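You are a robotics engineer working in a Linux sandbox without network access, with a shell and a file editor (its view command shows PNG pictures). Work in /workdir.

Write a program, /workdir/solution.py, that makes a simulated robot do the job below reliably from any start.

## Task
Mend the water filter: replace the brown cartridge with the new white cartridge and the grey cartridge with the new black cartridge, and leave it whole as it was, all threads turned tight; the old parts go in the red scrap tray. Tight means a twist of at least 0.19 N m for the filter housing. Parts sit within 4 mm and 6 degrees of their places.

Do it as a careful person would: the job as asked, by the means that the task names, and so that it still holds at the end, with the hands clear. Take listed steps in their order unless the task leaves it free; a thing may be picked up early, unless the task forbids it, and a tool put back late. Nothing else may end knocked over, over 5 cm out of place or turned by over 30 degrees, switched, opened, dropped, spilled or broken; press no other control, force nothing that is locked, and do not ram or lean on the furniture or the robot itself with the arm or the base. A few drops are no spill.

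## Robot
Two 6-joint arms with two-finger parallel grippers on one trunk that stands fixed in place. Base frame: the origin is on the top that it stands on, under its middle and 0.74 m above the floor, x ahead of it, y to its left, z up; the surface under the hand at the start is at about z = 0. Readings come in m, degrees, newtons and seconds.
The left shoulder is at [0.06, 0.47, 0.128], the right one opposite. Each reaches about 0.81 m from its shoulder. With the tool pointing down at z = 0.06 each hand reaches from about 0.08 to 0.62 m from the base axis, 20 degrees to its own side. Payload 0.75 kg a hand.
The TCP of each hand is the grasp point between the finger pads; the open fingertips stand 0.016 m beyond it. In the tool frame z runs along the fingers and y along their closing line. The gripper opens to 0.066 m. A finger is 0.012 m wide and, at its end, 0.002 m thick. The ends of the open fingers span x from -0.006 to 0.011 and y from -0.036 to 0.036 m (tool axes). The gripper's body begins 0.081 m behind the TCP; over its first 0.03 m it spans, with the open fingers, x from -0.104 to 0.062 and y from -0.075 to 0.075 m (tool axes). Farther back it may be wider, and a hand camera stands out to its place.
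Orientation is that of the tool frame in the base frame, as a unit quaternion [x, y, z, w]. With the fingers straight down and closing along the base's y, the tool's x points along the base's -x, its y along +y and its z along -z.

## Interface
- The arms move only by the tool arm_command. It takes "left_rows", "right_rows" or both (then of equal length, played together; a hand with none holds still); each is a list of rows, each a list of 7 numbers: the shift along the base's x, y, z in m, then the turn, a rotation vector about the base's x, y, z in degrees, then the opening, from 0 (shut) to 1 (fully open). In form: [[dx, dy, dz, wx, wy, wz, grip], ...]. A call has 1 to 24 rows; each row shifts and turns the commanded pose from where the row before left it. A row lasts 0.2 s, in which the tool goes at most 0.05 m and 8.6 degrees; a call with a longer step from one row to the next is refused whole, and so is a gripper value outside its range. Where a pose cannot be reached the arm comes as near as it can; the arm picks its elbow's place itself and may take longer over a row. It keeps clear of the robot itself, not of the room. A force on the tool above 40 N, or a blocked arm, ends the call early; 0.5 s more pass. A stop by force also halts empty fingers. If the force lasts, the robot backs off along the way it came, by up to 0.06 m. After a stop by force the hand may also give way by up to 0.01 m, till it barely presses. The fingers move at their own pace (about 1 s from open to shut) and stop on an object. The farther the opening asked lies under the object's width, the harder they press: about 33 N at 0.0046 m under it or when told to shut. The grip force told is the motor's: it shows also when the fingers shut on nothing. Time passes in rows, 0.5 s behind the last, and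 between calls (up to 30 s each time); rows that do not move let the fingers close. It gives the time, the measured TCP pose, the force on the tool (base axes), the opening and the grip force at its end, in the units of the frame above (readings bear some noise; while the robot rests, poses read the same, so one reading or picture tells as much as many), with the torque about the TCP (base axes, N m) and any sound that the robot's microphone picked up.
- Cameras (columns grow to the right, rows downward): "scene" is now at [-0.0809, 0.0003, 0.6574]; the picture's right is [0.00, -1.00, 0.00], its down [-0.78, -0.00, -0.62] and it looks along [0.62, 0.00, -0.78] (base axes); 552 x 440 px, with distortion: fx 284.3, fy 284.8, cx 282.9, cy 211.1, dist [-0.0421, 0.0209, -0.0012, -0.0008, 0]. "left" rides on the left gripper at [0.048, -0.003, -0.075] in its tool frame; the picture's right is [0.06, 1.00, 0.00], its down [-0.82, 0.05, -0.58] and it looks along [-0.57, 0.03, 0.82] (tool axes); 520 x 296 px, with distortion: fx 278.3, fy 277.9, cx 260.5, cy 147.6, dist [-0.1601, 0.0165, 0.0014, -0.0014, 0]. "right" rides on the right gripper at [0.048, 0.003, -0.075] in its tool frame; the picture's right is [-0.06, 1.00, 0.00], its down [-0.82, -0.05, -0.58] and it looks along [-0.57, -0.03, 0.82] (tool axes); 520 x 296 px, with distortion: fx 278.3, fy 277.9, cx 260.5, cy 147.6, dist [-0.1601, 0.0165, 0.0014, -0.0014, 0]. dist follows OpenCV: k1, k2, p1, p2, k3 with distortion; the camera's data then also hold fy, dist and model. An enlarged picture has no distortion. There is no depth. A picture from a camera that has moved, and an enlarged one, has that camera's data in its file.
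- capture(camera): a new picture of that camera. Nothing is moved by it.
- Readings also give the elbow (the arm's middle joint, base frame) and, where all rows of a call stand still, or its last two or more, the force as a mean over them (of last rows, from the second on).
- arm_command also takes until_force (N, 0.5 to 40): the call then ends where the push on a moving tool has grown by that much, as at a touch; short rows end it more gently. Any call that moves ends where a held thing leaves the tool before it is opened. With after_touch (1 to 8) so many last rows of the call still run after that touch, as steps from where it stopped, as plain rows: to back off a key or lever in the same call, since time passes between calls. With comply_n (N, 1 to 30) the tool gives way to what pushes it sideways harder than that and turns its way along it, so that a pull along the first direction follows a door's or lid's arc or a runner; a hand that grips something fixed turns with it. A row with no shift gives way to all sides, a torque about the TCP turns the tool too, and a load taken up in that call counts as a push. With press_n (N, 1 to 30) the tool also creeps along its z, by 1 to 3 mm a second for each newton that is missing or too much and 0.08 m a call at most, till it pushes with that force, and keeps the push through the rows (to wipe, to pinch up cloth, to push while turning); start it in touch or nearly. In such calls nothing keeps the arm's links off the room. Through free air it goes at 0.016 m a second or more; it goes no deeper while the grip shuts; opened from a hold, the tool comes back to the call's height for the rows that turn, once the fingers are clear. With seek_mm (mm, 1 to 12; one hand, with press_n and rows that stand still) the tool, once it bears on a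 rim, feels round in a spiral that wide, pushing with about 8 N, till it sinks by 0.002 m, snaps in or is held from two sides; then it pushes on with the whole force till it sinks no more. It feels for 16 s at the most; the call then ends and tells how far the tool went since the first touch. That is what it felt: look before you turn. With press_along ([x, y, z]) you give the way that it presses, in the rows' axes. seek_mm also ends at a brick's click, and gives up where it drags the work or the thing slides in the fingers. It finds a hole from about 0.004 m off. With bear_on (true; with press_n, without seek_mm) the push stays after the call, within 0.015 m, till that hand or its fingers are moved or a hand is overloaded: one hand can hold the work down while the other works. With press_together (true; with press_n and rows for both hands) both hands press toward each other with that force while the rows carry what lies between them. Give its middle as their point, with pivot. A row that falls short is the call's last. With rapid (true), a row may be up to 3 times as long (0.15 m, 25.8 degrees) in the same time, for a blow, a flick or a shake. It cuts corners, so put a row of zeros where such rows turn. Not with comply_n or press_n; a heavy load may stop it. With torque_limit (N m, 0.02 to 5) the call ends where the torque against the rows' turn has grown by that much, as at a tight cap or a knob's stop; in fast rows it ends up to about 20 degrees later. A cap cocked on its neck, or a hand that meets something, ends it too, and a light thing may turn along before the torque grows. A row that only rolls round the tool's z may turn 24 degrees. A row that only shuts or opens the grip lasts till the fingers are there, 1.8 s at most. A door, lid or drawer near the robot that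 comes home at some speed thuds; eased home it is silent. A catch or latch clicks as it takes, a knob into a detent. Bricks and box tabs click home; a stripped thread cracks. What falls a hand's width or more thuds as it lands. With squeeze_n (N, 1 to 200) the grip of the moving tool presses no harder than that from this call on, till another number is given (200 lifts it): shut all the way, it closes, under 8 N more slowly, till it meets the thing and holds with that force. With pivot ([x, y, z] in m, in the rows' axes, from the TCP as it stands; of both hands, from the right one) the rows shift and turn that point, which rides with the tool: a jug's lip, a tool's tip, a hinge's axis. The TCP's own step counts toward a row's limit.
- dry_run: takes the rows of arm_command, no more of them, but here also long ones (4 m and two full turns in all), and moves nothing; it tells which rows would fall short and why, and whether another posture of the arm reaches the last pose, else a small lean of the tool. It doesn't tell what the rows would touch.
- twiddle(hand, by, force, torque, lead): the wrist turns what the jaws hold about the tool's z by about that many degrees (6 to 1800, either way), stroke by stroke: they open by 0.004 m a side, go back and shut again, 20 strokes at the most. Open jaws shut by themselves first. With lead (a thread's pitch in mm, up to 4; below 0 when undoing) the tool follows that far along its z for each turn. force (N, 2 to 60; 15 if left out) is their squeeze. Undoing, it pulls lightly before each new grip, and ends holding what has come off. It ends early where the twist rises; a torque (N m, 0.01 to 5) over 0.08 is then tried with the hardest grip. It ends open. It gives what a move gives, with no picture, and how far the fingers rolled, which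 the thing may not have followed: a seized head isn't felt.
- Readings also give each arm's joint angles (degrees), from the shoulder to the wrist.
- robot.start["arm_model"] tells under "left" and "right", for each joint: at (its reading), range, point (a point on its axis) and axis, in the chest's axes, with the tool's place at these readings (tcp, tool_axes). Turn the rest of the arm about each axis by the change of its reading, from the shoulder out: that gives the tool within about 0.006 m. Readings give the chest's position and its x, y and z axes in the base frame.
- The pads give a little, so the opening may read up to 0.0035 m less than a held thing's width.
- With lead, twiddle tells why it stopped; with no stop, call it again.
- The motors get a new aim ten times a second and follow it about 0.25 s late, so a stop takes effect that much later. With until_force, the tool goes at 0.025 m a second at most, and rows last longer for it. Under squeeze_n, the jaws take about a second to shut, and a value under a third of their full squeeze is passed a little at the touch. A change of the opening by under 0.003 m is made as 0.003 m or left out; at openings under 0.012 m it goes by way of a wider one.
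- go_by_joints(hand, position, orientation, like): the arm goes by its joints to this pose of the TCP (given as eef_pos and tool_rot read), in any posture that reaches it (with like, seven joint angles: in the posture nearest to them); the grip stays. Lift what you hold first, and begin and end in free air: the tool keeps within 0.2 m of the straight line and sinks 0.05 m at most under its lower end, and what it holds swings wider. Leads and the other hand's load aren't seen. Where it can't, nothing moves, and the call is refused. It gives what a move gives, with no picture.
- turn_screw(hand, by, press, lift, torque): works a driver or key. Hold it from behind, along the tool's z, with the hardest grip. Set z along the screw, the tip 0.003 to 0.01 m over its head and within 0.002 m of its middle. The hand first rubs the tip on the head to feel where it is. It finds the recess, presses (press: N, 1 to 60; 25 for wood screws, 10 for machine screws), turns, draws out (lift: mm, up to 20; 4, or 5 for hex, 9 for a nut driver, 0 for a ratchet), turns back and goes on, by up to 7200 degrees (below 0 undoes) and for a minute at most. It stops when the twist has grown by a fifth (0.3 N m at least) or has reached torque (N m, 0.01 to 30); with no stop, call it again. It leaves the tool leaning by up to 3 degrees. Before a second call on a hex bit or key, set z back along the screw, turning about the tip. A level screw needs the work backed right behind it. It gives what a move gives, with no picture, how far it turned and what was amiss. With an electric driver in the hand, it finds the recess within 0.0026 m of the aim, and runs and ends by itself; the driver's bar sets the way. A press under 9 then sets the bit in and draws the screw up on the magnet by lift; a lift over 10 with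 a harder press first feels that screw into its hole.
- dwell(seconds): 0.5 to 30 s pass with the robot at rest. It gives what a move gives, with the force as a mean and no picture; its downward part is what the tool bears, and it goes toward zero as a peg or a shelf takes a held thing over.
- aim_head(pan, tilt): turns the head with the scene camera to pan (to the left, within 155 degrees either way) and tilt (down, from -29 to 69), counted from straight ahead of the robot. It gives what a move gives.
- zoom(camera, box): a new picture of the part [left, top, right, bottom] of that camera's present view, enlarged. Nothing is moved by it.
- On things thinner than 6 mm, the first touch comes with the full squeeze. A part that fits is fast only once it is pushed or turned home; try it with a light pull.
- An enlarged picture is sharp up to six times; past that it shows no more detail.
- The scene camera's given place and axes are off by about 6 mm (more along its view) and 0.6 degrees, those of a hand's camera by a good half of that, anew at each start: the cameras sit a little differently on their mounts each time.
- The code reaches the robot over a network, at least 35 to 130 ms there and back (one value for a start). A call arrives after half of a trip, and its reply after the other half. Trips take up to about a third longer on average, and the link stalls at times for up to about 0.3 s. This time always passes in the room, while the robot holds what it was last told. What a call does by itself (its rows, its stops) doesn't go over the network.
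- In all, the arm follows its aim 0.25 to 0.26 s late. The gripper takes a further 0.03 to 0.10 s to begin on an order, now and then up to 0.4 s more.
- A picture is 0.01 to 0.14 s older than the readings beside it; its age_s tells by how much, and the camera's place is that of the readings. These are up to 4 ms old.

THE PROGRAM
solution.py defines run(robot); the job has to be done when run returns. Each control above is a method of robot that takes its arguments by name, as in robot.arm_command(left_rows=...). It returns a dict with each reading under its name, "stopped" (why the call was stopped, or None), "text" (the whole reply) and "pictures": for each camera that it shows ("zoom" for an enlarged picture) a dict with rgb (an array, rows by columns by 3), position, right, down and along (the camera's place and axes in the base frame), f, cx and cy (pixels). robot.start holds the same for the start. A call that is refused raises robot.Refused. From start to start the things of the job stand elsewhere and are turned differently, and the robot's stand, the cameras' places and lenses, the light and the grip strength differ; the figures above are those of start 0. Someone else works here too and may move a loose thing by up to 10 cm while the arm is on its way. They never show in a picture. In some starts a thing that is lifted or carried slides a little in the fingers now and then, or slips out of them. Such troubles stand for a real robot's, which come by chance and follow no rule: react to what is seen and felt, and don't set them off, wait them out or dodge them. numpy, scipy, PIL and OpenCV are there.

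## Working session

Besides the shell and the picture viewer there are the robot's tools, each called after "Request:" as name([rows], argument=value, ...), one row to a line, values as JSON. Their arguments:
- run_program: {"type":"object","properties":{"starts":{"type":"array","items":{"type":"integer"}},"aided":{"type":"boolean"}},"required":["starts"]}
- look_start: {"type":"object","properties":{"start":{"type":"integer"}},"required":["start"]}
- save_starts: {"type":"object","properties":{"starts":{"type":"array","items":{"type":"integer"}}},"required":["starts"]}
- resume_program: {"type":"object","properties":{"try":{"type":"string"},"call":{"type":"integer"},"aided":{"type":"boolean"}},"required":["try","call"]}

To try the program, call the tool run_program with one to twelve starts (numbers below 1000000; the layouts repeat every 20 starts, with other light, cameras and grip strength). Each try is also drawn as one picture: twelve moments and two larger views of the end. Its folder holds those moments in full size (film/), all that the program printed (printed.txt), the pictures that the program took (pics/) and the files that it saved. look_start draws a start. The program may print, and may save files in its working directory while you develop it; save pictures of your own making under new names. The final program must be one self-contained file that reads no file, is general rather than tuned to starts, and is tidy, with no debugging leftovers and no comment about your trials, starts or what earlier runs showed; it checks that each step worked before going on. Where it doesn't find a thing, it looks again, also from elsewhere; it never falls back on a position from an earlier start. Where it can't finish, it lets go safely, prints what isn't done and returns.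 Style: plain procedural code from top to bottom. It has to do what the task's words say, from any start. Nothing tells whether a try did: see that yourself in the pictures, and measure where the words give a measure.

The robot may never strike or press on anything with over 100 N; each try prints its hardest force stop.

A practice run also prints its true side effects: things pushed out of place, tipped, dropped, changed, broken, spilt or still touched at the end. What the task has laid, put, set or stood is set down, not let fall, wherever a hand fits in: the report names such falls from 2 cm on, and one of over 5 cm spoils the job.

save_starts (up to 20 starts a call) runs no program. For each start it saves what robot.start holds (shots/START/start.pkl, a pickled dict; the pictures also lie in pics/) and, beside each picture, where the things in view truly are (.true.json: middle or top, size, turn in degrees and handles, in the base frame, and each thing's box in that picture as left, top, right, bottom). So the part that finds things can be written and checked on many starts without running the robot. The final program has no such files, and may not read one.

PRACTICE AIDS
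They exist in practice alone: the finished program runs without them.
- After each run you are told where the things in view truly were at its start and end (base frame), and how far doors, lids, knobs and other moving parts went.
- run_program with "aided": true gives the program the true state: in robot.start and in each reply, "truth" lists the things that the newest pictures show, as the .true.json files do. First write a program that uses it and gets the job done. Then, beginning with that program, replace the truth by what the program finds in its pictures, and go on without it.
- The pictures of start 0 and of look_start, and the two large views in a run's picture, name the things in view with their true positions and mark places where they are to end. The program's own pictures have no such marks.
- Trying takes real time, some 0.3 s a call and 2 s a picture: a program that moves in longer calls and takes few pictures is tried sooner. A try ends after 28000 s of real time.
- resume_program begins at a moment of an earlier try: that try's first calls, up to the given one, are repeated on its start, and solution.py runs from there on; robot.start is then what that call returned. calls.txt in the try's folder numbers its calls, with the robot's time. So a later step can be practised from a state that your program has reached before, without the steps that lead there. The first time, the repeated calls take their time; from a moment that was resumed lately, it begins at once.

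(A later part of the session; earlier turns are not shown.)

```bash
cd /workdir && sed -n 420,600p src/e_job.py && cat src/d_find.py
```

```text
        for _ in range(10 if stopped else 0):
            if state['reply'][hand + '_ft_torque'][2] > TIGHTENING:
                break
            turn_hand(hand, grip, -1)
        twist = state['reply'][hand + '_ft_torque'][2]
        set_fingers(hand, 0.066)
        if twist > TIGHTENING:
            break
    is_home = twist > TIGHTENING and thread_height(name) < HOUSING_TIGHT + 0.0015
    if is_home:
        on_neck(name, HOUSING_TIGHT)
        things[name]['on'] = 'filter'
    back_off(hand)
    go_home(hand)
    return is_home


# ------------------------------------------------------------------------------------ the job

def begin(robot):
    start = robot.start
    state.clear()
    things.clear()
    state.update(robot=robot, reply=start, views={}, heard='', errors=np.zeros(MOVE.stop), doubt=np.diag(FIRST_DOUBT ** 2),
                 grip=dict.fromkeys(HANDS, 1.0), lag=dict.fromkeys(HANDS, np.zeros(6)),
                 seat={'cover': frame((0, 0, COVER_SEAT))}, under={})
    state['shoulder'] = {hand: np.add(start['chest position'], start['arm_model'][hand]['point'][1]) for hand in HANDS}
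    state['aim'] = {hand: reading(hand) for hand in HANDS}
    state['camera'] = {hand: inv(reading(hand)) @ as_view(hand, start['pictures'][hand])['told'] for hand in HANDS}
    for kind in ('filter', 'cover', 'tray', 'leaflet', 'robot'):
        things[kind] = {'kind': kind, 'on': 'table' if kind == 'robot' else None, 'pose': np.eye(4)}
    for kind in CARTRIDGES:
        things[kind + ' cartridge'] = {'kind': kind, 'on': None, 'pose': np.eye(4)}
    things['cover']['pose'] = state['seat']['cover']
    for side, y in zip(HANDS, SOCKETS):
        things[side + ' housing'] = {'kind': 'housing', 'on': None, 'pose': frame((0, y, HOUSING_TIGHT)), 'screwed': True}
        state['seat'][side + ' housing'] = frame((0, y, HOUSING_LOOSE))


def get_ready():
    for hand in HANDS:
        go_home(hand)
    ask('aim_head', pan=0, tilt=54)
    find_filter()
    for hand in HANDS:
        find_fingers(hand)
    look_round()
    for hand in HANDS:
        calibrate(hand, 5)


def look_round():
    view = take('scene')
    for name in ('tray', 'leaflet', 'black cartridge', 'white cartridge'):
        if not things[name]['on']:
            search(view, name)


def take_cover_off():
    if things['cover']['on'] == 'filter':
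        things['cover']['on'] = 'socket'
    bring('cover', 'table')
    look_round()
    for hand in HANDS:
        calibrate(hand, 5)
    tell_cartridges_apart()


def tell_cartridges_apart():
    """Sees through the clear housings which socket holds the brown cartridge."""
    view = enlarge('scene', anchor('filter')[:3, 3] + 0.11 * UP, 0.15)
    redness = []
    for y in SOCKETS:
        points = apply(inv(eye(view)) @ anchor('filter'), grid([-0.02], y + np.linspace(-0.008, 0.008, 5), np.linspace(0.085, 0.11, 5)))
        redness.append(np.median(tone(colours(view, pixels(view, points)[None]))[0] @ (1, -1, 0)))
    swaps = [('brown cartridge', 'white cartridge'), ('grey cartridge', 'black cartridge')]
    for (old, new), side, y in zip(swaps if redness[0] > redness[1] else swaps[::-1], HANDS, SOCKETS):
        state['seat'][old] = state['seat'][new] = frame((0, y, CARTRIDGE_SEAT))
        state['under'][side + ' housing'] = new
        things[old].update(on='socket', pose=state['seat'][old])


def put_housing_on(name):
    """Screws a housing on over its new cartridge. If it does not get tight, it is taken off again."""
    if things[name]['on'] == 'table':
        bring(state['under'][name], 'seat')
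    bring(name, 'seat')
    if things[name]['on'] != 'filter' and not tighten(name):
        bring(name, 'table')
        raise Trouble(f'the {name} does not get tight')


def free_hand(hand):
    """Brings a hand home after trouble. What it holds is left in its seat or stood on the table."""
    name = load_of(hand)
    if name and not is_holding(hand, name):
        things[name]['on'] = name = None
    if name:
        place, kind = place_of(name), things[name]['kind']
        shift = difference(anchor('filter') @ state['seat'].get(name, frame(UP)), place)[0]
        if norm(shift[:2]) < 0.005 and shift[2] < 0.004:
            release(hand, name, 'socket')
        else:
            if norm(shift[:2]) < 0.03 or place[2, 3] < 0.03:
                slide(hand, name, place, max(lift_height(kind, 'socket') - shift[2], 0) if norm(shift[:2]) < 0.03 else 0.04)
            put(hand, name, 'table')
    elif norm(reading(hand)[:3, 3] - HOME[hand][:3, 3]) > 0.04:
        set_fingers(hand, min(state['reply'][hand + '_opening'] + 0.028, 0.066))
        back_off(hand)
    go_home(hand)


def recover():
    for _ in range(3):
        try:
            ask('dwell', seconds=1.5)
            for hand in sorted(HANDS, key=lambda side: not load_of(side)):
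                free_hand(hand)
            return True
        except Trouble as trouble:
            print(f'While freeing the hands: {trouble}')
    return False


def let_go():
    """Sets down whatever is still held, right where it is."""
    for hand in filter(load_of, HANDS):
        name = load_of(hand)
        try:
            lower(hand, raised(anchor(hand), -place_of(name)[2, 3]))
            release(hand, name, 'table')
        except Trouble as trouble:
            print(f'While letting go of the {name}: {trouble}')


def attempt(step, *arguments):
    """Does a step. After trouble it frees the hands, looks again and tries anew."""
    for _ in range(5):
        try:
            step(*arguments)
            return True
        except Trouble as trouble:
            print(f'Trouble: {trouble}')
            if not recover():
                break
    return False


STEPS = [('finding the filter', get_ready),
         ('taking the cover off', take_cover_off),
         ('taking the left housing off', bring, 'left housing', 'table'),
         ('taking the right housing off', bring, 'right housing', 'table'),
         ('scrapping the brown cartridge', bring, 'brown cartridge', 'tray'),
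         ('fitting the white cartridge', bring, 'white cartridge', 'seat'),
         ('scrapping the grey cartridge', bring, 'grey cartridge', 'tray'),
         ('fitting the black cartridge', bring, 'black cartridge', 'seat'),
         ('screwing the left housing on', put_housing_on, 'left housing'),
         ('screwing the right housing on', put_housing_on, 'right housing'),
         ('putting the cover on', bring, 'cover', 'seat'),
         ('checking on the brown cartridge', bring, 'brown cartridge', 'tray'),
         ('checking on the grey cartridge', bring, 'grey cartridge', 'tray')]


def run(robot):
    begin(robot)
    work(0)


def work(first):
    for number, (_, step, *arguments) in list(enumerate(STEPS))[first:]:
        if not attempt(step, *arguments):
            let_go()
            print('Not done: ' + ', '.join(entry[0] for entry in STEPS[number:]))
            return
    print('The filter is mended.')
# ----------------------------------------------------------------------------- finding things

TABLE = ((-0.1, 0.72), (-0.72, 0.72))  # the stretch in x and y that is searched


def rest_poses(kind, lying):
    """The ways in which a thing can rest on the table."""
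    if not lying:
        headings = {'cover': range(0, 180, 6), 'tray': range(0, 180, 8), 'leaflet': range(-30, 31, 4)}
        return [spin(heading) for heading in headings.get(kind, [0])]
    if kind in CARTRIDGES:
        return [spin(heading) @ frame((-0.06, 0, 0.022), (0, np.pi / 2, 0)) for heading in range(0, 180, 10)]
    if kind == 'housing':
        return [spin(heading) @ frame((-0.067, 0, 0.0405), (0, np.pi / 2 + 0.094, 0)) for heading in range(0, 360, 10)]
    return []


def candidates(view, name, rests, stretch):
    """The few poses on the table at which a thing's outline fits a picture best."""
    back, tile, found = inv(eye(view)), 0.06, []
    parts = SHAPES[things[name]['kind']]
    height = UP * apply(rests[0], [part['middle'] for part in parts])[:, 2].mean()
    colour = [part['colour'] for part in parts if part['colour']][-1]
    to_colour = cv2.distanceTransform((~looks(view['rgb'], colour)).astype(np.uint8), cv2.DIST_L2, 3)
    offsets = grid(*[(np.arange(10) - 4.5) * tile / 10] * 2, [0])
    for middle in grid(*[np.arange(low + tile / 2, high + tile / 2, tile) for low, high in stretch], [0]):
        seen = apply(back, np.vstack([middle, middle + offsets]) + height)
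        spots = pixels(view, seen)
        column, row = np.clip(spots[0], 0, np.array(to_colour.shape[::-1]) - 1).astype(int)
        away = to_colour[row, column] + norm(spots[0] - (column, row))
        if seen[0, 2] < 0.05 or away > 0.1 * view['f'][0] / seen[0, 2]:
            continue
        for rest in rests:
            pose = frame(middle) @ rest
            scores = shift_scores(view, outline(view, {name: back @ pose}, [name]), spots[1:] - spots[0])
            found.append((scores.max(), middle + offsets[scores.argmax()] + height, rest))
    best = []
    for score, middle, rest in sorted(found, key=lambda entry: -entry[0]):
        if score < 0.3 or len(best) == 5:
            break
        if all(norm(middle - other) > 0.03 for other, _ in best) and gaps(middle[None], [name, 'tray'])[0] > 0.005:
            best.append((middle, frame(middle * (1, 1, 0)) @ rest))
    return [pose for _, pose in best]


def try_pose(camera, name, on, place):
    """Whether a closer look finds the thing at this place; if so, it is recorded there."""
    before = dict(things[name])
    note(name, on, place)
    parts = SHAPES[things[name]['kind']]
    corners = apply(place, np.vstack([part['corners'] for part in parts]))
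    half = 0.03 + 1.3 * norm(corners - corners.mean(0), axis=1).max()
    if fit([enlarge(camera, corners.mean(0), half)], name, 0.012, strict=True) == 'seen':
        return True
    things[name] = before
    return False


def search(view, name, fallen=False):
    """Looks for a thing all over a picture: standing on the table or else fallen over."""
    for lying in (False, True)[:1 + fallen]:
        rests = rest_poses(things[name]['kind'], lying)
        for pose in candidates(view, name, rests, TABLE) if rests else []:
            if try_pose(view['camera'], name, 'table', pose):
                return True
    return False


def look_in_seat(name):
    """Fits a part that is loose on the filter to an enlarged picture. If it is gone, it counts as lost."""
    if fit([enlarge('scene', place_of(name)[:3, 3] + 0.05 * UP, 0.15)], name, 0.01) == 'gone':
        things[name]['on'] = None


def seat_poses(kind):
    """The ways in which a loose part can rest in its seat: upright, or leaning on the neck."""
    leans = {'cover': [], 'housing': [(0.0045, -0.0025, 21), (0.002, 0, 10)]}.get(kind, [(0, 0.007, 18), (0, 0.0035, 9)])
    return [np.eye(4)] + [spin(heading) @ frame((out, 0, up), (0, np.radians(tilt), 0))
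                          for out, up, tilt in leans for heading in range(0, 360, 15)]


def is_in_seat(name):
    """Whether a lost part is in its seat, if no other part is."""
    if name not in state['seat']:
        return False
    seat = anchor('filter') @ state['seat'][name]
    middle = apply(seat, [(0, 0, 0.06)])
    if things[name]['kind'] in CARTRIDGES and gaps(middle)[0] < 0:
        return False
    view = enlarge('scene', middle[0], 0.15)
    shifts = grid(*[np.arange(-12, 13, 2)] * 2)
    poses = sorted(seat @ np.array(seat_poses(things[name]['kind'])), key=lambda pose: -shift_scores(
        view, outline(view, {name: inv(eye(view)) @ pose}, [name]), shifts).max())
    return any(try_pose('scene', name, 'socket', pose) for pose in poses[:3] + [seat])


def survey():
    """Checks in a new picture that all loose things are where they were. Gives those that are not."""
    view = take('scene')
    gone = [name for name in things if things[name]['on'] == 'table' and name != 'robot'
            and not is_in_place(view, name)]
    for name in gone:
        things[name]['on'] = None
    for name in gone:
        search(view, name)
    return gone


def is_in_place(view, name):
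    before = place_of(name)
    return fit([view], name) != 'gone' and norm(place_of(name)[:3, 3] - before[:3, 3]) < 0.02


def viewpoints(hand, target, count):
    """Well spread tool frames from which the hand's camera sees a point, clear of the fingers."""
    tools = np.array([frame((x, y, z)) @ spin(heading) @ leaning(tilt) for x, y, z, heading, tilt in
                      grid(target[0] + np.arange(-0.2, 0.11, 0.05), target[1] + np.arange(-0.2, 0.21, 0.05),
                           (0.28, 0.33), range(-150, 151, 20), (0, 15, 30))])
    seen = np.array([apply(inv(tool @ state['camera'][hand]), [target])[0] for tool in tools])
    slope = seen[:, :2] / seen[:, 2:]
    tools = tools[(abs(slope[:, 0]) < 0.25) & (slope[:, 1] > -0.35) & (slope[:, 1] < -0.05) & (strain(hand, tools) < 2)]
    tools = tools[room(hand, tools, 0.066) > 0.045]
    traits = np.hstack([tools[:, :3, 3] / 0.15, tools[:, :3, 1], tools[:, :3, 2] * 2])
    chosen = [int(strain(hand, tools).argmin())] if len(tools) else []
    while 0 < len(chosen) < count:
        chosen.append(int(norm(traits[:, None] - traits[chosen], axis=-1).min(1).argmax()))
    return sorted(tools[chosen], key=lambda tool: tool[0, 1])


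def look_from(hand, tool):
    travel(hand, tool, 0.02)
    ask('dwell', seconds=0.5)
    return take(hand)


def locate(name):
    """Makes sure that a thing's place is known, looking with the hands too if need be."""
    if things[name]['on']:
        return
    view = take('scene')
    if is_in_seat(name) or search(view, name, fallen=True):
        return
    for x, y in grid((0.12, -0.12), (0.1, -0.1, 0.3, -0.3)):
        target = anchor('filter')[:3, 3] + (x, y, 0.06)
        hand = 'left' if target[1] > 0 else 'right'
        found = any(search(look_from(hand, tool), name, fallen=True) for tool in viewpoints(hand, target, 1))
        go_home(hand)
        if found:
            return
    raise Trouble(f'the {name} is not to be found')


def find_filter():
    """Finds the filter by its cover, and then fits all of it."""
    view = take('scene')
    rests = [spin(heading) @ frame((0, 0, COVER_SEAT)) for heading in range(-36, 37, 6)]
    for pose in candidates(view, 'cover', rests, ((0.15, 0.57), (-0.36, 0.36))):
        state['errors'][FILTER] = pose[0, 3], pose[1, 3], np.arctan2(pose[1, 0], pose[0, 0])
        for name in ('filter', 'cover', 'left housing', 'right housing'):
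            things[name]['on'] = 'filter'
        if fit([enlarge('scene', pose[:3, 3] - 0.03 * UP, 0.19)], 'filter', 0.02) == 'seen':
            return
        for name in ('filter', 'cover', 'left housing', 'right housing'):
            things[name]['on'] = None
    raise Trouble('the filter is not to be found')


def find_fingers(hand):
    """Learns from the open fingertips how the hand's camera sits."""
    things['fingers'] = {'kind': 'fingers', 'on': hand, 'pose': np.eye(4)}
    take(hand)
    fit([enlarge(hand, apply(anchor(hand), [(0, 0, 0.012)])[0], 0.06)], 'fingers', 0.012)
    del things['fingers']


def calibrate(hand, count):
    """Learns the arm's errors from views of the filter."""
    tools = viewpoints(hand, anchor('filter')[:3, 3] + 0.13 * UP, count)
    seen = 0
    for tool in tools:
        seen += fit([look_from(hand, tool)], 'filter', 0.015 if seen > 1 else 0.045) == 'seen'
    go_home(hand)
    if seen < 3:
        raise Trouble(f'the {hand} hand does not make out the filter')
```

```bash
cd /workdir && cat src/b_see.py && cat dev/tail.py && cat tr.sh build.sh
```

```text
# ------------------------------------------------------------------------------------ seeing

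NEAR = 0.02

# How far a thing may be from its recorded pose (shift, turn), by what it is on. A part is on
# 'filter' when it is fast there, and in 'socket' while it is loose.
PLAY = {'table': (0.03, 0.03, 0.0007, 0.005, 0.005, 0.3),
        'socket': (0.003, 0.003, 0.01, 0.03, 0.03, 0.1),
        **dict.fromkeys(HANDS, (0.005, 0.0015, 0.006, 0.03, 0.15, 0.04))}
KNOWN = (0.002, 0.002, 0.001, 0.01, 0.01, 0.03)  # the same, once it has been seen from close by


def as_view(camera, picture):
    told = np.eye(4)
    told[:3] = np.column_stack([picture[key] for key in ('right', 'down', 'along', 'position')])
    return {'camera': camera, 'told': told, 'arms': arms_now(), 'rgb': picture['rgb'].astype(np.float32),
            'f': np.array([picture['f'], picture.get('fy', picture['f'])]),
            'centre': np.array([picture['cx'], picture['cy']]), 'dist': picture.get('dist', [0] * 5)}


def take(camera):
    state['views'][camera] = as_view(camera, ask('capture', camera=camera)['pictures'][camera])
    return state['views'][camera]


def enlarge(camera, point, half):
    """A picture of the surroundings of a point, half metres wide to each side."""
    view = state['views'][camera]
    seen = apply(inv(eye(view)), [point])
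    size = np.array(view['rgb'].shape[1::-1], float)
    reach = size * min(half * view['f'][0] / seen[0, 2] / size[0], 0.5)
    middle = np.clip(pixels(view, seen)[0], reach, size - reach)
    box = [float(v) for v in np.r_[middle - reach, middle + reach]]
    return as_view(camera, ask('zoom', camera=camera, box=box)['pictures']['zoom'])


def eye(view, errors=None):
    """The true frame of the camera."""
    errors = state['errors'] if errors is None else errors
    camera, told = view['camera'], view['told']
    if camera in HANDS:
        told = anchor(camera, errors, view['arms']) @ inv(view['arms'][camera][0]) @ told
    return told @ frame(*errors[MOUNT[camera]].reshape(2, 3))


def pixels(view, points):
    """Where points, given in the camera's frame, lie in the picture."""
    x, y = np.clip(points[:, :2] / np.maximum(points[:, 2:], 1e-3), -1.4, 1.4).T
    k1, k2, p1, p2, _ = view['dist']
    r2 = x * x + y * y
    bend = 1 + k1 * r2 + k2 * r2 * r2
    bent = [x * bend + 2 * p1 * x * y + p2 * (r2 + 2 * x * x), y * bend + p1 * (r2 + 2 * y * y) + 2 * p2 * x * y]
    return view['centre'] + view['f'] * np.stack(bent, -1)


def colours(view, spots):
    """The picture's colours at a table of pixel positions; NaN outside it."""
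    spots = spots.astype(np.float32)
    return cv2.remap(view['rgb'], spots[..., 0], spots[..., 1], cv2.INTER_LINEAR, borderValue=(np.nan,) * 3)


def tone(rgb):
    """Redness, blueness and lightness, on a scale that the light's strength hardly changes."""
    red, green, blue = np.moveaxis(np.log(rgb + 12), -1, 0)
    return np.stack([red - green, blue - green, (red + green + blue) / 3], -1)


def is_black(rgb):
    return rgb.max(-1) < 58


def looks(rgb, colour):
    red, blue, light = np.moveaxis(tone(rgb), -1, 0)
    if colour == 'blue':
        return (blue - red > 0.4) & (blue > 0.1)
    if colour == 'green':
        return (red < -0.45) & (blue < -0.1)
    if colour == 'red':
        return red > 0.7
    if colour == 'brown':
        return (red > 0.08) & (red < 0.65) & (blue < -0.25)
    if colour in ('white', 'grey'):
        return (abs(red) < 0.22) & (abs(blue) < 0.4) & (light > (4.5 if colour == 'white' else 3.9))
    return is_black(rgb) if colour == 'black' else light < 5.0


def is_edge(inside, outside, colour):
    """Whether two colours fit the inner and the outer side of a piece's outline."""
    step = tone(inside) - tone(outside)
    if colour == 'hole':
        return step[..., 2] < -0.35
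    if colour in ('white', 'grey', 'brown'):
        weight = (1, 1, 0.5 if colour == 'brown' else 0)
        return looks(inside, colour) & (norm(step * weight, axis=-1) > 0.15)
    return looks(inside, colour) & ~looks(outside, colour) & (norm(step, axis=-1) > 0.2)


def is_hidden(inside, outside, colour):
    """Whether the picture's border or the black arm covers this bit of an outline."""
    hidden = np.isnan(inside[..., 0] + outside[..., 0])
    if colour not in ('hole', 'black'):
        hidden |= is_black(inside)
    if colour != 'green':
        hidden |= is_black(outside)
    return hidden


def in_front(corners):
    """The corners of a convex piece, cut off where it comes too near the camera's plane."""
    far, near = corners[corners[:, 2] > NEAR], corners[corners[:, 2] <= NEAR][:, None]
    cuts = near + (far - near) * (NEAR - near[..., 2:]) / (far[:, 2:] - near[..., 2:])
    return np.vstack([far, cuts.reshape(-1, 3)])


def outline(view, seen_at, wanted):
    """Points along the outlines of the wanted things, where nothing else covers them.

    seen_at gives the pose of each thing in the camera's frame. The result lists, for each piece,
    the thing, the colour, the points in the camera's frame and the outward normals in the picture.
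    """
    solids = []
    for name, pose in seen_at.items():
        for part in SHAPES[things[name]['kind']]:
            corners = in_front(apply(pose, part['corners']))
            if len(corners):
                flat = corners[:, :2] / corners[:, 2:] * view['f'][0]
                order = cv2.convexHull(flat.astype(np.float32), returnPoints=False)[:, 0]
                sides = np.roll(flat[order], -1, 0) - flat[order]
                solids.append((name, part, corners[order], flat[order], sides, unit(sides[:, ::-1] * (1, -1))))
    result = []
    for name, part, corners, hull, sides, normals in solids:
        if name not in wanted or not part['colour']:
            continue
        real = np.maximum(corners[:, 2], np.roll(corners[:, 2], -1)) > NEAR + 1e-6
        ends = np.r_[0, np.cumsum(np.minimum(norm(sides, axis=1), 600) * real)]
        count = int(np.clip(ends[-1] / 3, 10, 120))
        along = (np.arange(count) + 0.5) * ends[-1] / count
        side = np.searchsorted(ends, along) - 1
        share = ((along - ends[side]) / np.diff(ends)[side])[:, None]
        points = corners[side] * (1 - share) + np.roll(corners, -1, 0)[side] * share
        flat = points[:, :2] / points[:, 2:] * view['f'][0]
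        nearest, alike = np.full(count, np.inf), np.zeros(count, bool)
        for other, cover, _, rim, _, outward in solids:
            if rim is hull or (rim.min(0) > flat.max(0) + 3).any() or (rim.max(0) < flat.min(0) - 3).any():
                continue
            back = inv(seen_at[other])
            slope = points @ back[:3, :3].T @ FACES.T
            entry = np.where(slope < 0, (cover['bounds'] - FACES @ back[:3, 3]) / np.minimum(slope, -1e-9), 0).max(1)
            nearer = ((flat @ outward.T - (rim * outward).sum(1)).max(1) < 3) & (entry < nearest)
            nearest[nearer], alike[nearer] = entry[nearer], cover['colour'] == part['colour']
        free = ~alike & (nearest > 1 - 0.002 / points[:, 2]) & (norm(points[:, :2], axis=1) < 1.2 * points[:, 2])
        if free.any():
            result.append((name, part['colour'], points[free], normals[side][free]))
    return result


def shift_scores(view, rims, shifts):
    """How well an outline fits the picture, for each of many shifts (in pixels)."""
    found = visible = total = 0
    for _, colour, points, normals in rims:
        width = np.clip((0.003 if colour == 'hole' else 0.005) * view['f'][0] / points[:, 2:], 1.5, 6)
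        spots = pixels(view, points) + shifts[:, None]
        inside, outside = colours(view, spots - normals * width), colours(view, spots + normals * width)
        shown = ~is_hidden(inside, outside, colour)
        found = found + (is_edge(inside, outside, colour) & shown).sum(1)
        visible, total = visible + shown.sum(1), total + len(points)
    return found / (0.6 * visible + 0.4 * total + 1e-9) + np.zeros(len(shifts))


def find_edges(view, spots, normals, colour, reach):
    """Looks along each normal for the edge: how far out it lies, whether found, whether visible."""
    steps = np.arange(-reach - 4, reach + 5.0)
    strip = colours(view, spots[:, None] + steps[:, None] * normals[:, None])
    inside, outside = (strip[:, 1:-7] + strip[:, 2:-6]) / 2, (strip[:, 6:-2] + strip[:, 7:-1]) / 2
    hidden = is_hidden(inside, outside, colour)
    sharpness = norm((tone(strip[:, 3:-5]) - tone(strip[:, 5:-3])) * (1, 1, 0.5), axis=-1)
    score = np.where(is_edge(inside, outside, colour) & ~hidden, sharpness * np.exp(-(steps[4:-4] / reach) ** 2), 0)
    row, best = np.arange(len(spots)), np.nan_to_num(score).argmax(1)
    for _ in range(2):
        low, rise = outside[row, best] ** 2, inside[row, best] ** 2 - outside[row, best] ** 2
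        window = strip[row[:, None], best[:, None] + np.arange(1, 8)] ** 2 - low[:, None]
        filled = np.clip((window * rise[:, None]).sum(-1) / ((rise * rise).sum(-1)[:, None] + 1e-6), 0, 1)
        offset = steps[best + 4] - 3.5 + filled.sum(1)
        best = np.clip(np.round(np.nan_to_num(offset)).astype(int) + reach, 0, 2 * reach)
    found = (np.nan_to_num(score).max(1) > 0) & np.isfinite(offset)
    return offset, found, found | ~hidden[:, reach]


def seen_poses(view, errors, names, loose):
    """The poses of things in the camera's frame, with the loose one moved as estimated."""
    back = inv(eye(view, errors))
    anchors = {on: back @ anchor(on, errors, view['arms']) for on in {things[name]['on'] for name in names}}
    poses = {}
    for name in names:
        on, pose = things[name]['on'], things[name]['pose']
        poses[name] = anchors[on] @ (moved(name, errors) if name == loose else pose)
    return poses


def moved(name, errors):
    pose = things[name]['pose']
    shift, turn = errors[MOVE].reshape(2, 3)
    return about(np.zeros(3) if things[name]['on'] in HANDS else pose[:3, 3], turn, shift) @ pose


def mark_edges(view, errors, wanted, loose, width, search):
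    """Pairs the outlines' points with the edges in the picture, within width metres of them.

    With search (metres), the outline that is in doubt is first slid over the picture.
    """
    poses = seen_poses(view, errors, [name for name in things if things[name]['on'] and name != 'robot'], loose)
    rims = outline(view, poses, wanted)
    slid = [rim for rim in rims if loose in (None, rim[0])]
    shift = np.zeros(2)
    if search and slid:
        scale = view['f'][0] / np.mean([rim[2][:, 2].mean() for rim in slid])
        steps = np.linspace(-search, search, 2 * int(search / min(0.004, 5 / scale)) + 1)
        shifts = grid(steps, steps)
        scores = shift_scores(view, slid, shifts * scale) - 0.1 * norm(shifts, axis=1) / search
        shift = shifts[scores.argmax()] * scale
    marks = []
    for name, colour, points, normals in rims:
        scale = view['f'][0] / points[:, 2].mean()
        spots = pixels(view, points) + shift * (loose in (None, name))
        offset, found, visible = find_edges(view, spots, normals, colour, int(np.clip(width * scale, 3, 16)))
        marks.append({'name': name, 'points': apply(inv(poses[name]), points)[found], 'normals': normals[found],
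                      'edges': (spots + offset[:, None] * normals)[found], 'visible': visible.sum(),
                      'all': len(points), 'noise': np.hypot(0.5, 0.0003 * scale), 'scale': scale})
    return marks


def misses(views, marks, errors, loose):
    """How far each marked point lies from its edge, in units of its noise."""
    result = [np.zeros(0)]
    for view, view_marks in zip(views, marks):
        poses = seen_poses(view, errors, {mark['name'] for mark in view_marks}, loose)
        for mark in view_marks:
            gap = pixels(view, apply(poses[mark['name']], mark['points'])) - mark['edges']
            result.append((gap * mark['normals']).sum(1) / mark['noise'])
    return np.concatenate(result)


def fit(views, name, search=0.0, strict=False, known=False):
    """Matches a thing, and the filter with it, to pictures taken at one moment.

    If the thing is there, its pose and the robot's errors are brought up to date. Gives 'seen',
    'gone' or, where too little of it would show, 'hidden'.
    """
    firm = [other for other in things if things[other]['on'] == 'filter']
    loose = None if name in firm or name == 'fingers' else name
    judged = firm if name in firm else [name]
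    play = np.minimum(PLAY[things[name]['on']] if loose else 1.0, KNOWN if known else np.ones(6))
    doubt = np.diag(np.r_[DRIFT, SLACK_DOUBT, play] ** 2)
    doubt[:LASTING, :LASTING] += state['doubt']
    errors, weight_before = state['errors'].copy(), inv(doubt)
    for width, slide in ((0.007, search), (0.005, 0), (0.003, 0), (0.0015, 0)):
        marks = [mark_edges(view, errors, firm + [name], loose, width, slide) for view in views]
        for tolerance in (1e3 if slide else 4, width / 0.001, width / 0.0015):
            miss = misses(views, marks, errors, loose)
            slopes = np.stack([misses(views, marks, errors + 1e-5 * one, loose) - miss
                               for one in np.eye(len(errors))], 1) / 1e-5
            trust = 0.15 / (1 + (miss / tolerance) ** 2)
            weight = weight_before + slopes.T @ (slopes * trust[:, None])
            errors -= np.linalg.solve(weight, slopes.T @ (trust * miss) + weight_before @ (errors - state['errors']))
    marks = [[mark for mark in view_marks if mark['name'] in judged] for view_marks in marks]
    allowed = [np.full(len(mark['edges']), max(5 if name in ('tray', 'leaflet') else 2, 0.0012 * mark['scale'] / mark['noise']))
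               for view_marks in marks for mark in view_marks]
    matched = (abs(misses(views, marks, errors, loose)) < np.concatenate([[]] + allowed)).sum()
    visible, whole = [sum(mark[key] for view_marks in marks for mark in view_marks) for key in ('visible', 'all')]
    change = (errors - state['errors'])[:LASTING]
    surprise = change @ weight_before[:LASTING, :LASTING] @ change
    state['last fit'] = 'm/v/w %d/%d/%d sur %.0f' % (matched, visible, whole, surprise)  # DEV
    if visible < max(50 if strict else 12, 0.2 * whole):
        return 'hidden'
    if matched < (0.65 if strict else 0.5) * visible or surprise > 60:
        return 'gone'
    if things[name]['on'] == 'table':
        errors[MOVE] *= (1, 1, 0, 0, 0, 1)
    if loose:
        things[name]['pose'] = moved(name, errors)
    state['errors'][:LASTING] = errors[:LASTING]
    state['doubt'] = inv(weight)[:LASTING, :LASTING]
    return 'seen'




# ======================================================================== DEV TAIL (not final)
import time as _time, traceback as _tb, pickle as _pk, os as _os, base64 as _b64, zlib as _zl
np.set_printoptions(precision=4, suppress=True, linewidth=220)
D = {'n': 0, 'depth': 0, 'truth': [], 'k': 0, 'log': None, 'views': []}
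TRUE_NAME = {'cover': 'white filter cover', 'housing': 'filter housing', 'tray': 'red scrap tray', 'leaflet': 'leaflet', **{c: c + ' cartridge' for c in CARTRIDGES}}
HALF = {'cover': 0.036, 'housing': 0.067, 'tray': 0.02, 'leaflet': 0.133, **dict.fromkeys(CARTRIDGES, 0.06)}
def L(*a):
    if D['log'] is None: D['log'] = open('log.txt', 'w')
    print('  ' * D['depth'] + ' '.join(str(x) for x in a), file=D['log'], flush=True)
def _err(name):
    th = things.get(name)
    if not th or not th['on'] or th['kind'] not in TRUE_NAME: return ''
    P = place_of(name); c = apply(P, [(0, 0, HALF[th['kind']])])[0]
    ts = [t for t in D['truth'] if t['name'] == TRUE_NAME[th['kind']] and 'centre' in t]
    s = 'c=%s tilt=%.1f' % (c.round(4), angle(P[:3, 2], UP))
    if th['kind'] in ('cover', 'tray', 'leaflet'): s += ' yaw=%.1f' % np.degrees(np.arctan2(P[1, 0], P[0, 0]))
    if ts:
        t = min(ts, key=lambda t: norm(c - t['centre']))
        s += ' ERR=%s ttilt=%s tyaw=%s' % (((c - t['centre']) * 1000).round(1), t['tilt'], t['yaw'])
    return s
_ask = ask
def ask(control, **k):
    r = _ask(control, **k); D['n'] += 1
    if 'truth' in r: D['truth'] = r['truth']
    if 'left_eef_pos' in r: D.setdefault('calls', []).append((D['n'], control, k, {a: b for a, b in r.items() if a not in ('pictures', 'text', 'truth')}))
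    if 'left_eef_pos' in r:
        h = 'left' if 'left_rows' in k or k.get('hand') == 'left' else 'right'
        rows = np.array(k.get(h + '_rows', np.zeros((1, 7))))
        extra = [l for l in r['text'].split('\n') if not l.startswith(('clock', 'left_', 'right_', 'chest', 'head', 'left joints', 'right joints')) and l.strip()]
        L('#%d' % D['n'], control[:5], h[0], 't=%.1f' % r['clock'], 'n=%d' % len(rows), 'd', (rows[:, :3].sum(0) * 1000).round(1), rows[:, 3:6].sum(0).round(1), 'p', np.array(r[h + '_eef_pos']),
          'F', r[h + '_wrist_force'], 'T', r[h + '_ft_torque'], 'o', r[h + '_opening'], {a: b for a, b in k.items() if 'rows' not in a} or '', r['stopped'] or '', str(extra)[:300] if extra else '')
    return r
def overlay(view, names, errors=None, loose=None):
    errors = state['errors'] if errors is None else errors
    im = cv2.resize(view['rgb'].astype(np.uint8), None, fx=2, fy=2, interpolation=cv2.INTER_LINEAR)
    poses = seen_poses(view, errors, [n for n in things if things[n]['on'] and n != 'robot'], loose)
    for n, colour, pts, nr in outline(view, poses, [n for n in things if things[n]['on']]):
        for u, v in pixels(view, pts):
            cv2.circle(im, (int(round((2 * u + 0.5) * 8)), int(round((2 * v + 0.5) * 8))), 8, (255, 0, 255) if n in names else (255, 255, 0), -1, cv2.LINE_AA, 3)
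    return im
_fit = fit
def fit(views, name, *a, **k):
    t0 = _time.process_time(); D['k'] += 1
    snap = {'views': [dict(v, rgb=v['rgb'].astype(np.uint8)) for v in views], 'name': name, 'args': (a, k), 'things': {n: dict(t) for n, t in things.items()},
            'errors': state['errors'].copy(), 'doubt': state['doubt'].copy(), 'truth': D['truth'], 'reply': {q: state['reply'][q] for q in state['reply'] if q not in ('pictures', 'text')}, 'shoulder': state['shoulder']}
    r = _fit(views, name, *a, **k)
    L('FIT%03d' % D['k'], name, things[name]['on'], [v['camera'] + ('' if any(v['dist']) else 'Z') for v in views], '->', r, state.get('last fit', ''), _err(name if name != 'filter' else 'left housing'), 'cpu %.1f' % (_time.process_time() - t0))
    if D.get('keep', True):
        for v in snap['views']: v['rgb'] = cv2.imencode('.png', v['rgb'])[1]
        _pk.dump(snap, open('fit%03d.pkl' % D['k'], 'wb'))
    return r
def checkpoint():
    keep = {k: v for k, v in state.items() if k not in ('robot', 'reply', 'views', 'bare view')}
    _pk.dump((keep, things), open('ck%04d.pkl' % D['n'], 'wb'))
def _wrap(fname, ck=False):
    f = globals()[fname]
    def g(*a, **k):
        if ck: checkpoint()
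        t0 = _time.process_time()
        L('>', fname, *[x for x in a if isinstance(x, (str, int, float))], '(call %d)' % D['n']); D['depth'] += 1
        try:
            r = f(*a, **k)
        except Trouble as e:
            D['depth'] -= 1; L('!', fname, 'TROUBLE', e); raise
        D['depth'] -= 1
        show = r
        if fname == 'plan': show = [o and {q: (round(float(w), 2) if np.isscalar(w) and not isinstance(w, str) else w) for q, w in o.items() if np.isscalar(w)} for o in r]
        L('<', fname, 'cpu %.1f' % (_time.process_time() - t0), str(show)[:200].replace('\n', ' ') if isinstance(show, (str, float, bool, list)) else '', *[_err(x) for x in a if isinstance(x, str) and x in things])
        return r
    globals()[fname] = g
for _n in 'unscrew put find_filter find_fingers calibrate search survey locate plan approach pick carry set_down seat release go_home travel lower plan_strokes thread_height stroke inspect grasp recover'.split():
    if _n in globals(): _wrap(_n)
for _n in 'bring tighten'.split(): _wrap(_n)
_attempt = attempt
def attempt(step, *a):
    checkpoint(); L('STEP', [i for i, e in enumerate(STEPS) if e[1] is step and e[2:] == a][:1], step.__name__, a, '(call %d)' % D['n'])
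    return _attempt(globals()[step.__name__] if step.__name__ in globals() else step, *a)
_run = run
def run(robot):
    D['truth'] = robot.start.get('truth', [])
    try:
        _run(robot)
    except Exception as e:
        L(_tb.format_exc()); print('FAILED', repr(e)[:200], [f.name for f in _tb.extract_tb(e.__traceback__) if f.name not in ('g', 'run')])
    _pk.dump(({a: b for a, b in robot.start.items() if a != 'pictures'}, D.get('calls')), open('calls.pkl', 'wb'))
    print('calls', D['n'], 'clock', state['reply']['clock'], 'cpu %.0f' % _time.process_time())
#!/bin/bash
# ./tr.sh RUN PATTERN BEFORE [nth]
grep -n "$2" runs/$1/log.txt | sed -n "${4:-1}p" | cut -d: -f1 | { read n; sed -n "$((n-$3)),$((n+${A:-0}))p" runs/$1/log.txt; } | sed 's/  */ /g; s/arm_c //; s/\[ /[/g; s/ \]/]/g; s/cpu [0-9.]*//; s/tyaw=.*//' | cut -c1-${W:-170}
#!/bin/bash
# ./build.sh [extra dev files...]  -> solution.py
cd /workdir; cat src/a_base.py src/b_see.py src/c_move.py src/d_find.py src/e_job.py "$@" > solution.py
```

```bash
cd /workdir && ls runs | tail -13; for s in 22 26 28 30 31 34; do echo "== $s"; grep -n "STEP \[10\]" runs/029_start$s/log.txt | head -1 | cut -d: -f1 | { read n; tail -n +$n runs/029_start$s/log.txt; } | awk '/< lower/{f=1} f' | grep -E "^ *#|release|TROUBLE" | head -14 | sed 's/  */ /g; s/arm_c //; s/\[ /[/g; s/ \]/]/g; s/t=[0-9.]* //; s/ T \[[^]]*\]//' | cut -c1-190; done
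```

```text
028_start34
029_start22
029_start25
029_start26
029_start28
029_start30
029_start31
029_start34
029_start35
029_start36
029_start37
029_start38
029_start39
== 22
 #866 r n=1 d [-0.2 -0.4 -2.2] [-0.3 0.2 0.] p [0.3252 -0.1051 0.2178] F [6.1, 8.0, 8.2] o 0.0153 
 #867 r n=1 d [-0.7 -1.5 -8.5] [-1.2 0.8 0.] p [0.325 -0.1051 0.2179] F [10.7, 13.0, 16.3] o 0.0153 
 #868 r n=1 d [-0.2 -0.4 -2.1] [-0.3 0.2 0.] p [0.325 -0.1051 0.2179] F [9.9, 12.1, 15.7] o 0.0153 
 #869 r n=1 d [-0.6 -1.2 -6.6] [-0.9 0.6 0.] p [0.3249 -0.105 0.2178] F [10.6, 12.7, 18.1] o 0.0153 
 #870 r n=1 d [-0.6 -1.3 -7.4] [-1. 0.7 0.] p [0.3249 -0.1051 0.2176] F [11.3, 14.2, 22.3] o 0.0153 
 #871 r n=1 d [-0.5 -1.1 -5.9] [-0.8 0.6 0.] p [0.3253 -0.1045 0.217] F [3.5, 3.2, 3.3] o 0.0153 stopped in row 1 (right hand): the force on the tool passed its limit at 40 N (the readings a
 ! seat TROUBLE stopped in row 1 (right hand): the force on the tool passed its limit at 40 N (the readings are from after the stop); the commanded pose is now the measured one
 ! put TROUBLE stopped in row 1 (right hand): the force on the tool passed its limit at 40 N (the readings are from after the stop); the commanded pose is now the measured one
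! bring TROUBLE stopped in row 1 (right hand): the force on the tool passed its limit at 40 N (the readings are from after the stop); the commanded pose is now the measured one
 #872 dwell r n=1 d [0. 0. 0.] [0. 0. 0.] p [0.3254 -0.1044 0.217] F [2.8, 2.9, 2.3] o 0.0153 {'seconds': 1.5} ['stops so far: 1, the hardest at 40 N']
 > release right cover socket (call 872)
 #873 r n=1 d [0.3 0.5 2.9] [0.4 -0.3 -0.] p [0.3254 -0.1044 0.217] F [-0.9, -2.6, -2.2] o 0.0153 ['stops so far: 1, the hardest at 40 N']
 #874 r n=1 d [0. 0. 0.] [0. 0. 0.] p [0.3254 -0.1043 0.2172] F [-0.5, -1.0, -1.3] o 0.0364 ['stops so far: 1, the hardest at 40 N']
 #875 r n=6 d [-0.5 -5.7 52.3] [0.3 -0.2 0.5] p [0.3253 -0.1097 0.2692] F [-5.7, -6.0, -7.3] o 0.0364 ['stops so far: 1, the hardest at 40 N']
== 26
 #931 l n=1 d [-0.2 0.5 -2.2] [0.3 0.2 -0.] p [0.3277 0.0375 0.2156] F [5.6, -6.5, 6.5] o 0.0154 
 #932 l n=1 d [-1.6 3.3 -14.2] [2.1 1.3 -0.2] p [0.3277 0.0376 0.2154] F [12.7, -18.5, 18.0] o 0.0154 
 #933 l n=1 d [0. 0. 0.] [0. 0. 0.] p [0.3276 0.0376 0.2153] F [8.8, -14.0, 12.0] o 0.0154 
 #934 l n=1 d [-1.7 3.5 -15.1] [2.3 1.3 -0.2] p [0.3278 0.0375 0.2144] F [17.2, -23.4, 26.6] o 0.0154 ['heard: snap']
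 > release left cover socket (call 936)
 #937 l n=1 d [5.2 -10.4 44.7] [-6.7 -3.9 0.6] p [0.3274 0.0303 0.2235] F [-5.1, 3.4, -9.9] o 0.0161 ['heard: pop']
 #938 l n=1 d [0. 0. 0.] [0. 0. 0.] p [0.3341 0.0254 0.241] F [1.6, -2.9, -2.5] o 0.0356 
 #939 l n=6 d [-4. 22.8 54.2] [-0.9 -0.6 -0.2] p [0.3321 0.0458 0.2998] F [-1.2, -0.8, -6.5] o 0.0356 
 #940 l n=1 d [-3.4 0.1 -13.9] [0.9 0.8 -0.4] p [0.3305 0.0458 0.2927] F [8.5, -11.2, 7.2] o 0.0356 
 #941 l n=1 d [-0.2 0.8 -7.6] [0.8 0.4 0.2] p [0.3309 0.0469 0.2869] F [8.1, -9.1, 6.3] o 0.0356 
 < release cpu 0.0 c=[0.33 0.0411 0.1769] tilyaw=0.7 ERR=[-29. 5.1 13.9] ttilt=51 tyaw=-90.0
 #942 l n=16 d [-37. 451.4 37.2] [20.4 18.5 87.2] p [0.2865 0.5009 0.3342] F [-5.5, -0.5, -8.6] o 0.0356 
 #943 l n=1 d [0. 0. 0.] [0. 0. 0.] p [0.2868 0.5028 0.3345] F [-5.1, 1.0, -8.8] o 0.0658 
== 28
 #965 l n=1 d [0.5 -0.8 4.3] [-0.6 -0.4 0.1] p [0.3785 -0.0129 0.214] F [-2.7, 3.5, 2.2] o 0.0153 
 #966 l n=1 d [-3.1 5.1 -27.5] [3.7 2.3 -0.6] p [0.3781 -0.0127 0.2136] F [5.0, -6.1, 17.9] o 0.0153 
 #967 l n=1 d [-0. 0. -0.2] [0. 0. -0.] p [0.378 -0.0125 0.2137] F [6.7, -8.7, 19.0] o 0.0153 
 #968 l n=1 d [-0.5 0.8 -4.3] [0.6 0.4 -0.1] p [0.3776 -0.0122 0.2136] F [9.5, -11.8, 21.5] o 0.0153 
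 #969 l n=1 d [-0.6 1. -5.3] [0.7 0.4 -0.1] p [0.3777 -0.0121 0.2136] F [9.0, -11.9, 21.3] o 0.0153 
 #970 l n=1 d [-1.4 2.3 -12.2] [1.6 1. -0.3] p [0.3778 -0.0124 0.2125] F [11.1, -18.8, 22.3] o 0.0153 ['heard: snap']
 > release left cover socket (call 972)
 #973 l n=1 d [5.4 -8.9 47.7] [-6.4 -3.9 1.] p [0.378 -0.0124 0.2126] F [4.7, -2.8, 11.1] o 0.0153 
 #974 l n=1 d [0. 0. 0.] [0. 0. 0.] p [0.378 -0.0125 0.2124] F [-1.0, -0.2, 1.5] o 0.0363 
 #975 l n=6 d [1. 30.7 50.5] [-0.8 -0.5 0.3] p [0.3818 0.0152 0.2417] F [-1.3, 0.4, -7.5] o 0.0363 
 #976 l n=1 d [-3.1 1.8 11.] [-1.2 -0.7 -0.4] p [0.3789 0.0161 0.2532] F [0.4, -1.6, -4.4] o 0.0363 
 < release cpu 0.0 c=[0.3769 -0.0121 0.1768] tilyaw=-0.5 ERR=[-3.1 -2.1 0.8] ttilt=0 tyaw=-90.0
 #977 l n=17 d [-89.9 489.8 69.9] [26.1 31.9 87.4] p [0.2846 0.5071 0.3509] F [-6.8, -1.8, -9.6] o 0.0363 
 #978 l n=1 d [-2.3 -1.6 -23.2] [1.7 -0.8 1.1] p [0.2871 0.5095 0.3266] F [7.2, 1.7, 7.9] o 0.0363 
== 30
 #893 l n=1 d [-0.3 0.7 -3.9] [0.6 0.4 -0.] p [0.3296 0.0936 0.2179] F [7.5, -9.4, 4.7] o 0.0154 
 #894 l n=1 d [-1. 2.5 -13.5] [1.9 1.3 -0.1] p [0.3297 0.0939 0.2177] F [15.4, -17.9, 19.3] o 0.0154 
 #895 l n=1 d [0.1 -0.3 1.7] [-0.2 -0.2 0.] p [0.3297 0.0939 0.2177] F [5.7, -7.7, 4.6] o 0.0154 
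 #896 l n=1 d [-1.7 4. -21.5] [3.1 2. -0.1] p [0.3296 0.0939 0.2162] F [12.6, -18.0, 25.0] o 0.0154 ['heard: snap']
 > release left cover socket (call 898)
 #899 l n=1 d [2.6 -6.2 32.7] [-4.7 -3.1 0.2] p [0.3296 0.0939 0.2162] F [2.9, -3.2, -7.5] o 0.0154 
 #900 l n=1 d [0. 0. 0.] [0. 0. 0.] p [0.3275 0.0945 0.2157] F [0.9, -0.3, -0.3] o 0.0364 
 #901 l n=6 d [-0.6 10.3 57.3] [-0.8 -0.7 -0.4] p [0.3274 0.1035 0.2649] F [-3.5, 2.2, -7.6] o 0.0364 
 #902 l n=1 d [-1.7 -0.4 -0.1] [-0.5 -0.4 -0.3] p [0.3282 0.1022 0.2663] F [10.6, -11.7, 7.0] o 0.0364 
 < release cpu 0.0 c=[0.3314 0.0919 0.1762] tilyaw=-0.2 ERR=[1.4 1.9 0.2] ttilt=0 tyaw=-90.0
 #903 l n=14 d [-45.9 391.7 62.7] [8.2 11.3 89.1] p [0.2801 0.4958 0.34] F [-3.7, -1.4, -6.9] o 0.0364 
 #904 l n=1 d [0. 0. 0.] [0. 0. 0.] p [0.2798 0.4975 0.3408] F [1.7, -0.7, -0.6] o 0.0661 
== 31
 #878 l n=1 d [-0.3 0.5 -2.5] [0.4 0.2 -0.] p [0.3332 0.0438 0.2106] F [1.6, -3.5, 3.4] o 0.0151 
 #879 l n=1 d [-1.8 3.9 -18.3] [2.7 1.6 -0.1] p [0.333 0.044 0.2103] F [13.1, -18.9, 20.0] o 0.0151 
 #880 l n=1 d [0.3 -0.7 3.2] [-0.5 -0.3 0.] p [0.3329 0.0441 0.2104] F [3.9, -7.7, 7.6] o 0.0151 
 #881 l n=1 d [-2.2 4.5 -21.2] [3.1 1.9 -0.2] p [0.3332 0.0438 0.2096] F [13.7, -20.4, 25.4] o 0.0155 ['heard: snap']
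 > release left cover socket (call 883)
 #884 l n=1 d [4.2 -8.6 40.1] [-5.9 -3.6 0.3] p [0.3332 0.0436 0.2094] F [0.2, 1.3, -7.0] o 0.0151 
 #885 l n=1 d [0. 0. 0.] [0. 0. 0.] p [0.3321 0.0449 0.2091] F [2.0, -1.5, 2.1] o 0.0364 
 #886 l n=6 d [0.1 19.2 55.5] [-0.8 -0.5 0.5] p [0.3333 0.0594 0.252] F [-0.4, -0.5, -5.0] o 0.0364 
 #887 l n=1 d [-1.4 3.7 3.6] [-0.3 -0.2 0.] p [0.3339 0.063 0.2585] F [7.4, -11.6, 4.3] o 0.0364 
 < release cpu 0.0 c=[0.3328 0.0382 0.177] tilyaw=-0.0 ERR=[2.8 -1.8 1.] ttilt=0 tyaw=-89.0
 #888 l n=15 d [-50.4 441.5 65.3] [15. 18.6 90.3] p [0.2801 0.5076 0.3428] F [-5.4, -1.0, -8.7] o 0.0364 
 #889 l n=1 d [0. 0. 0.] [0. 0. 0.] p [0.2801 0.5087 0.343] F [-5.1, -1.3, -6.5] o 0.0659 
== 34
 #858 l n=1 d [-0.2 0.4 -2.] [0.3 0.2 -0.] p [0.3307 -0.0075 0.2117] F [8.6, -7.6, 12.0] o 0.0154 
 #859 l n=1 d [-0.7 1.3 -5.9] [0.9 0.5 -0.1] p [0.3306 -0.0073 0.2117] F [9.1, -8.6, 13.9] o 0.0154 
 #860 l n=1 d [-0.9 1.8 -8.1] [1.2 0.6 -0.1] p [0.3306 -0.007 0.2116] F [8.9, -11.5, 16.2] o 0.0154 
 #861 l n=1 d [-1.1 2.1 -9.4] [1.4 0.7 -0.2] p [0.3307 -0.0069 0.2115] F [12.4, -17.2, 20.3] o 0.0154 
 #862 l n=1 d [-0.9 1.6 -7.3] [1.1 0.6 -0.1] p [0.3306 -0.0068 0.2114] F [9.5, -13.5, 20.2] o 0.0154 
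 #863 l n=1 d [-1.6 3. -13.4] [1.9 1.1 -0.2] p [0.3308 -0.0068 0.2106] F [8.9, -14.5, 19.2] o 0.0154 ['heard: snap']
 > release left cover socket (call 865)
 #866 l n=1 d [4.5 -8.4 37.7] [-5.5 -3. 0.7] p [0.3308 -0.0069 0.2106] F [1.0, -1.3, -1.4] o 0.0154 
 #867 l n=1 d [0. 0. 0.] [0. 0. 0.] p [0.3287 -0.0044 0.2058] F [-3.0, 6.9, -0.8] o 0.036 
 #868 l n=6 d [0.5 26.1 52.8] [-0.8 -0.6 0.2] p [0.3281 0.0166 0.237] F [-0.4, -0.3, -4.8] o 0.0364 
 #869 l n=1 d [0.1 4.7 10.3] [-0.8 -0.7 0.5] p [0.3288 0.0214 0.2487] F [1.2, -2.2, -3.2] o 0.0364 
 < release cpu 0.0 c=[0.3304 -0.01 0.1764] tilyaw=0.2 ERR=[0.4 0. 0.4] ttilt=0 tyaw=-90.0
 #870 l n=17 d [-37.6 479.1 74.] [21.4 25.9 87.5] p [0.2895 0.5018 0.3445] F [-5.5, -1.4, -7.0] o 0.0364 
 #871 l n=1 d [0. 0. 0.] [0. 0. 0.] p [0.2895 0.5027 0.3446] F [-0.2, 0.9, -1.7] o 0.0661 
```

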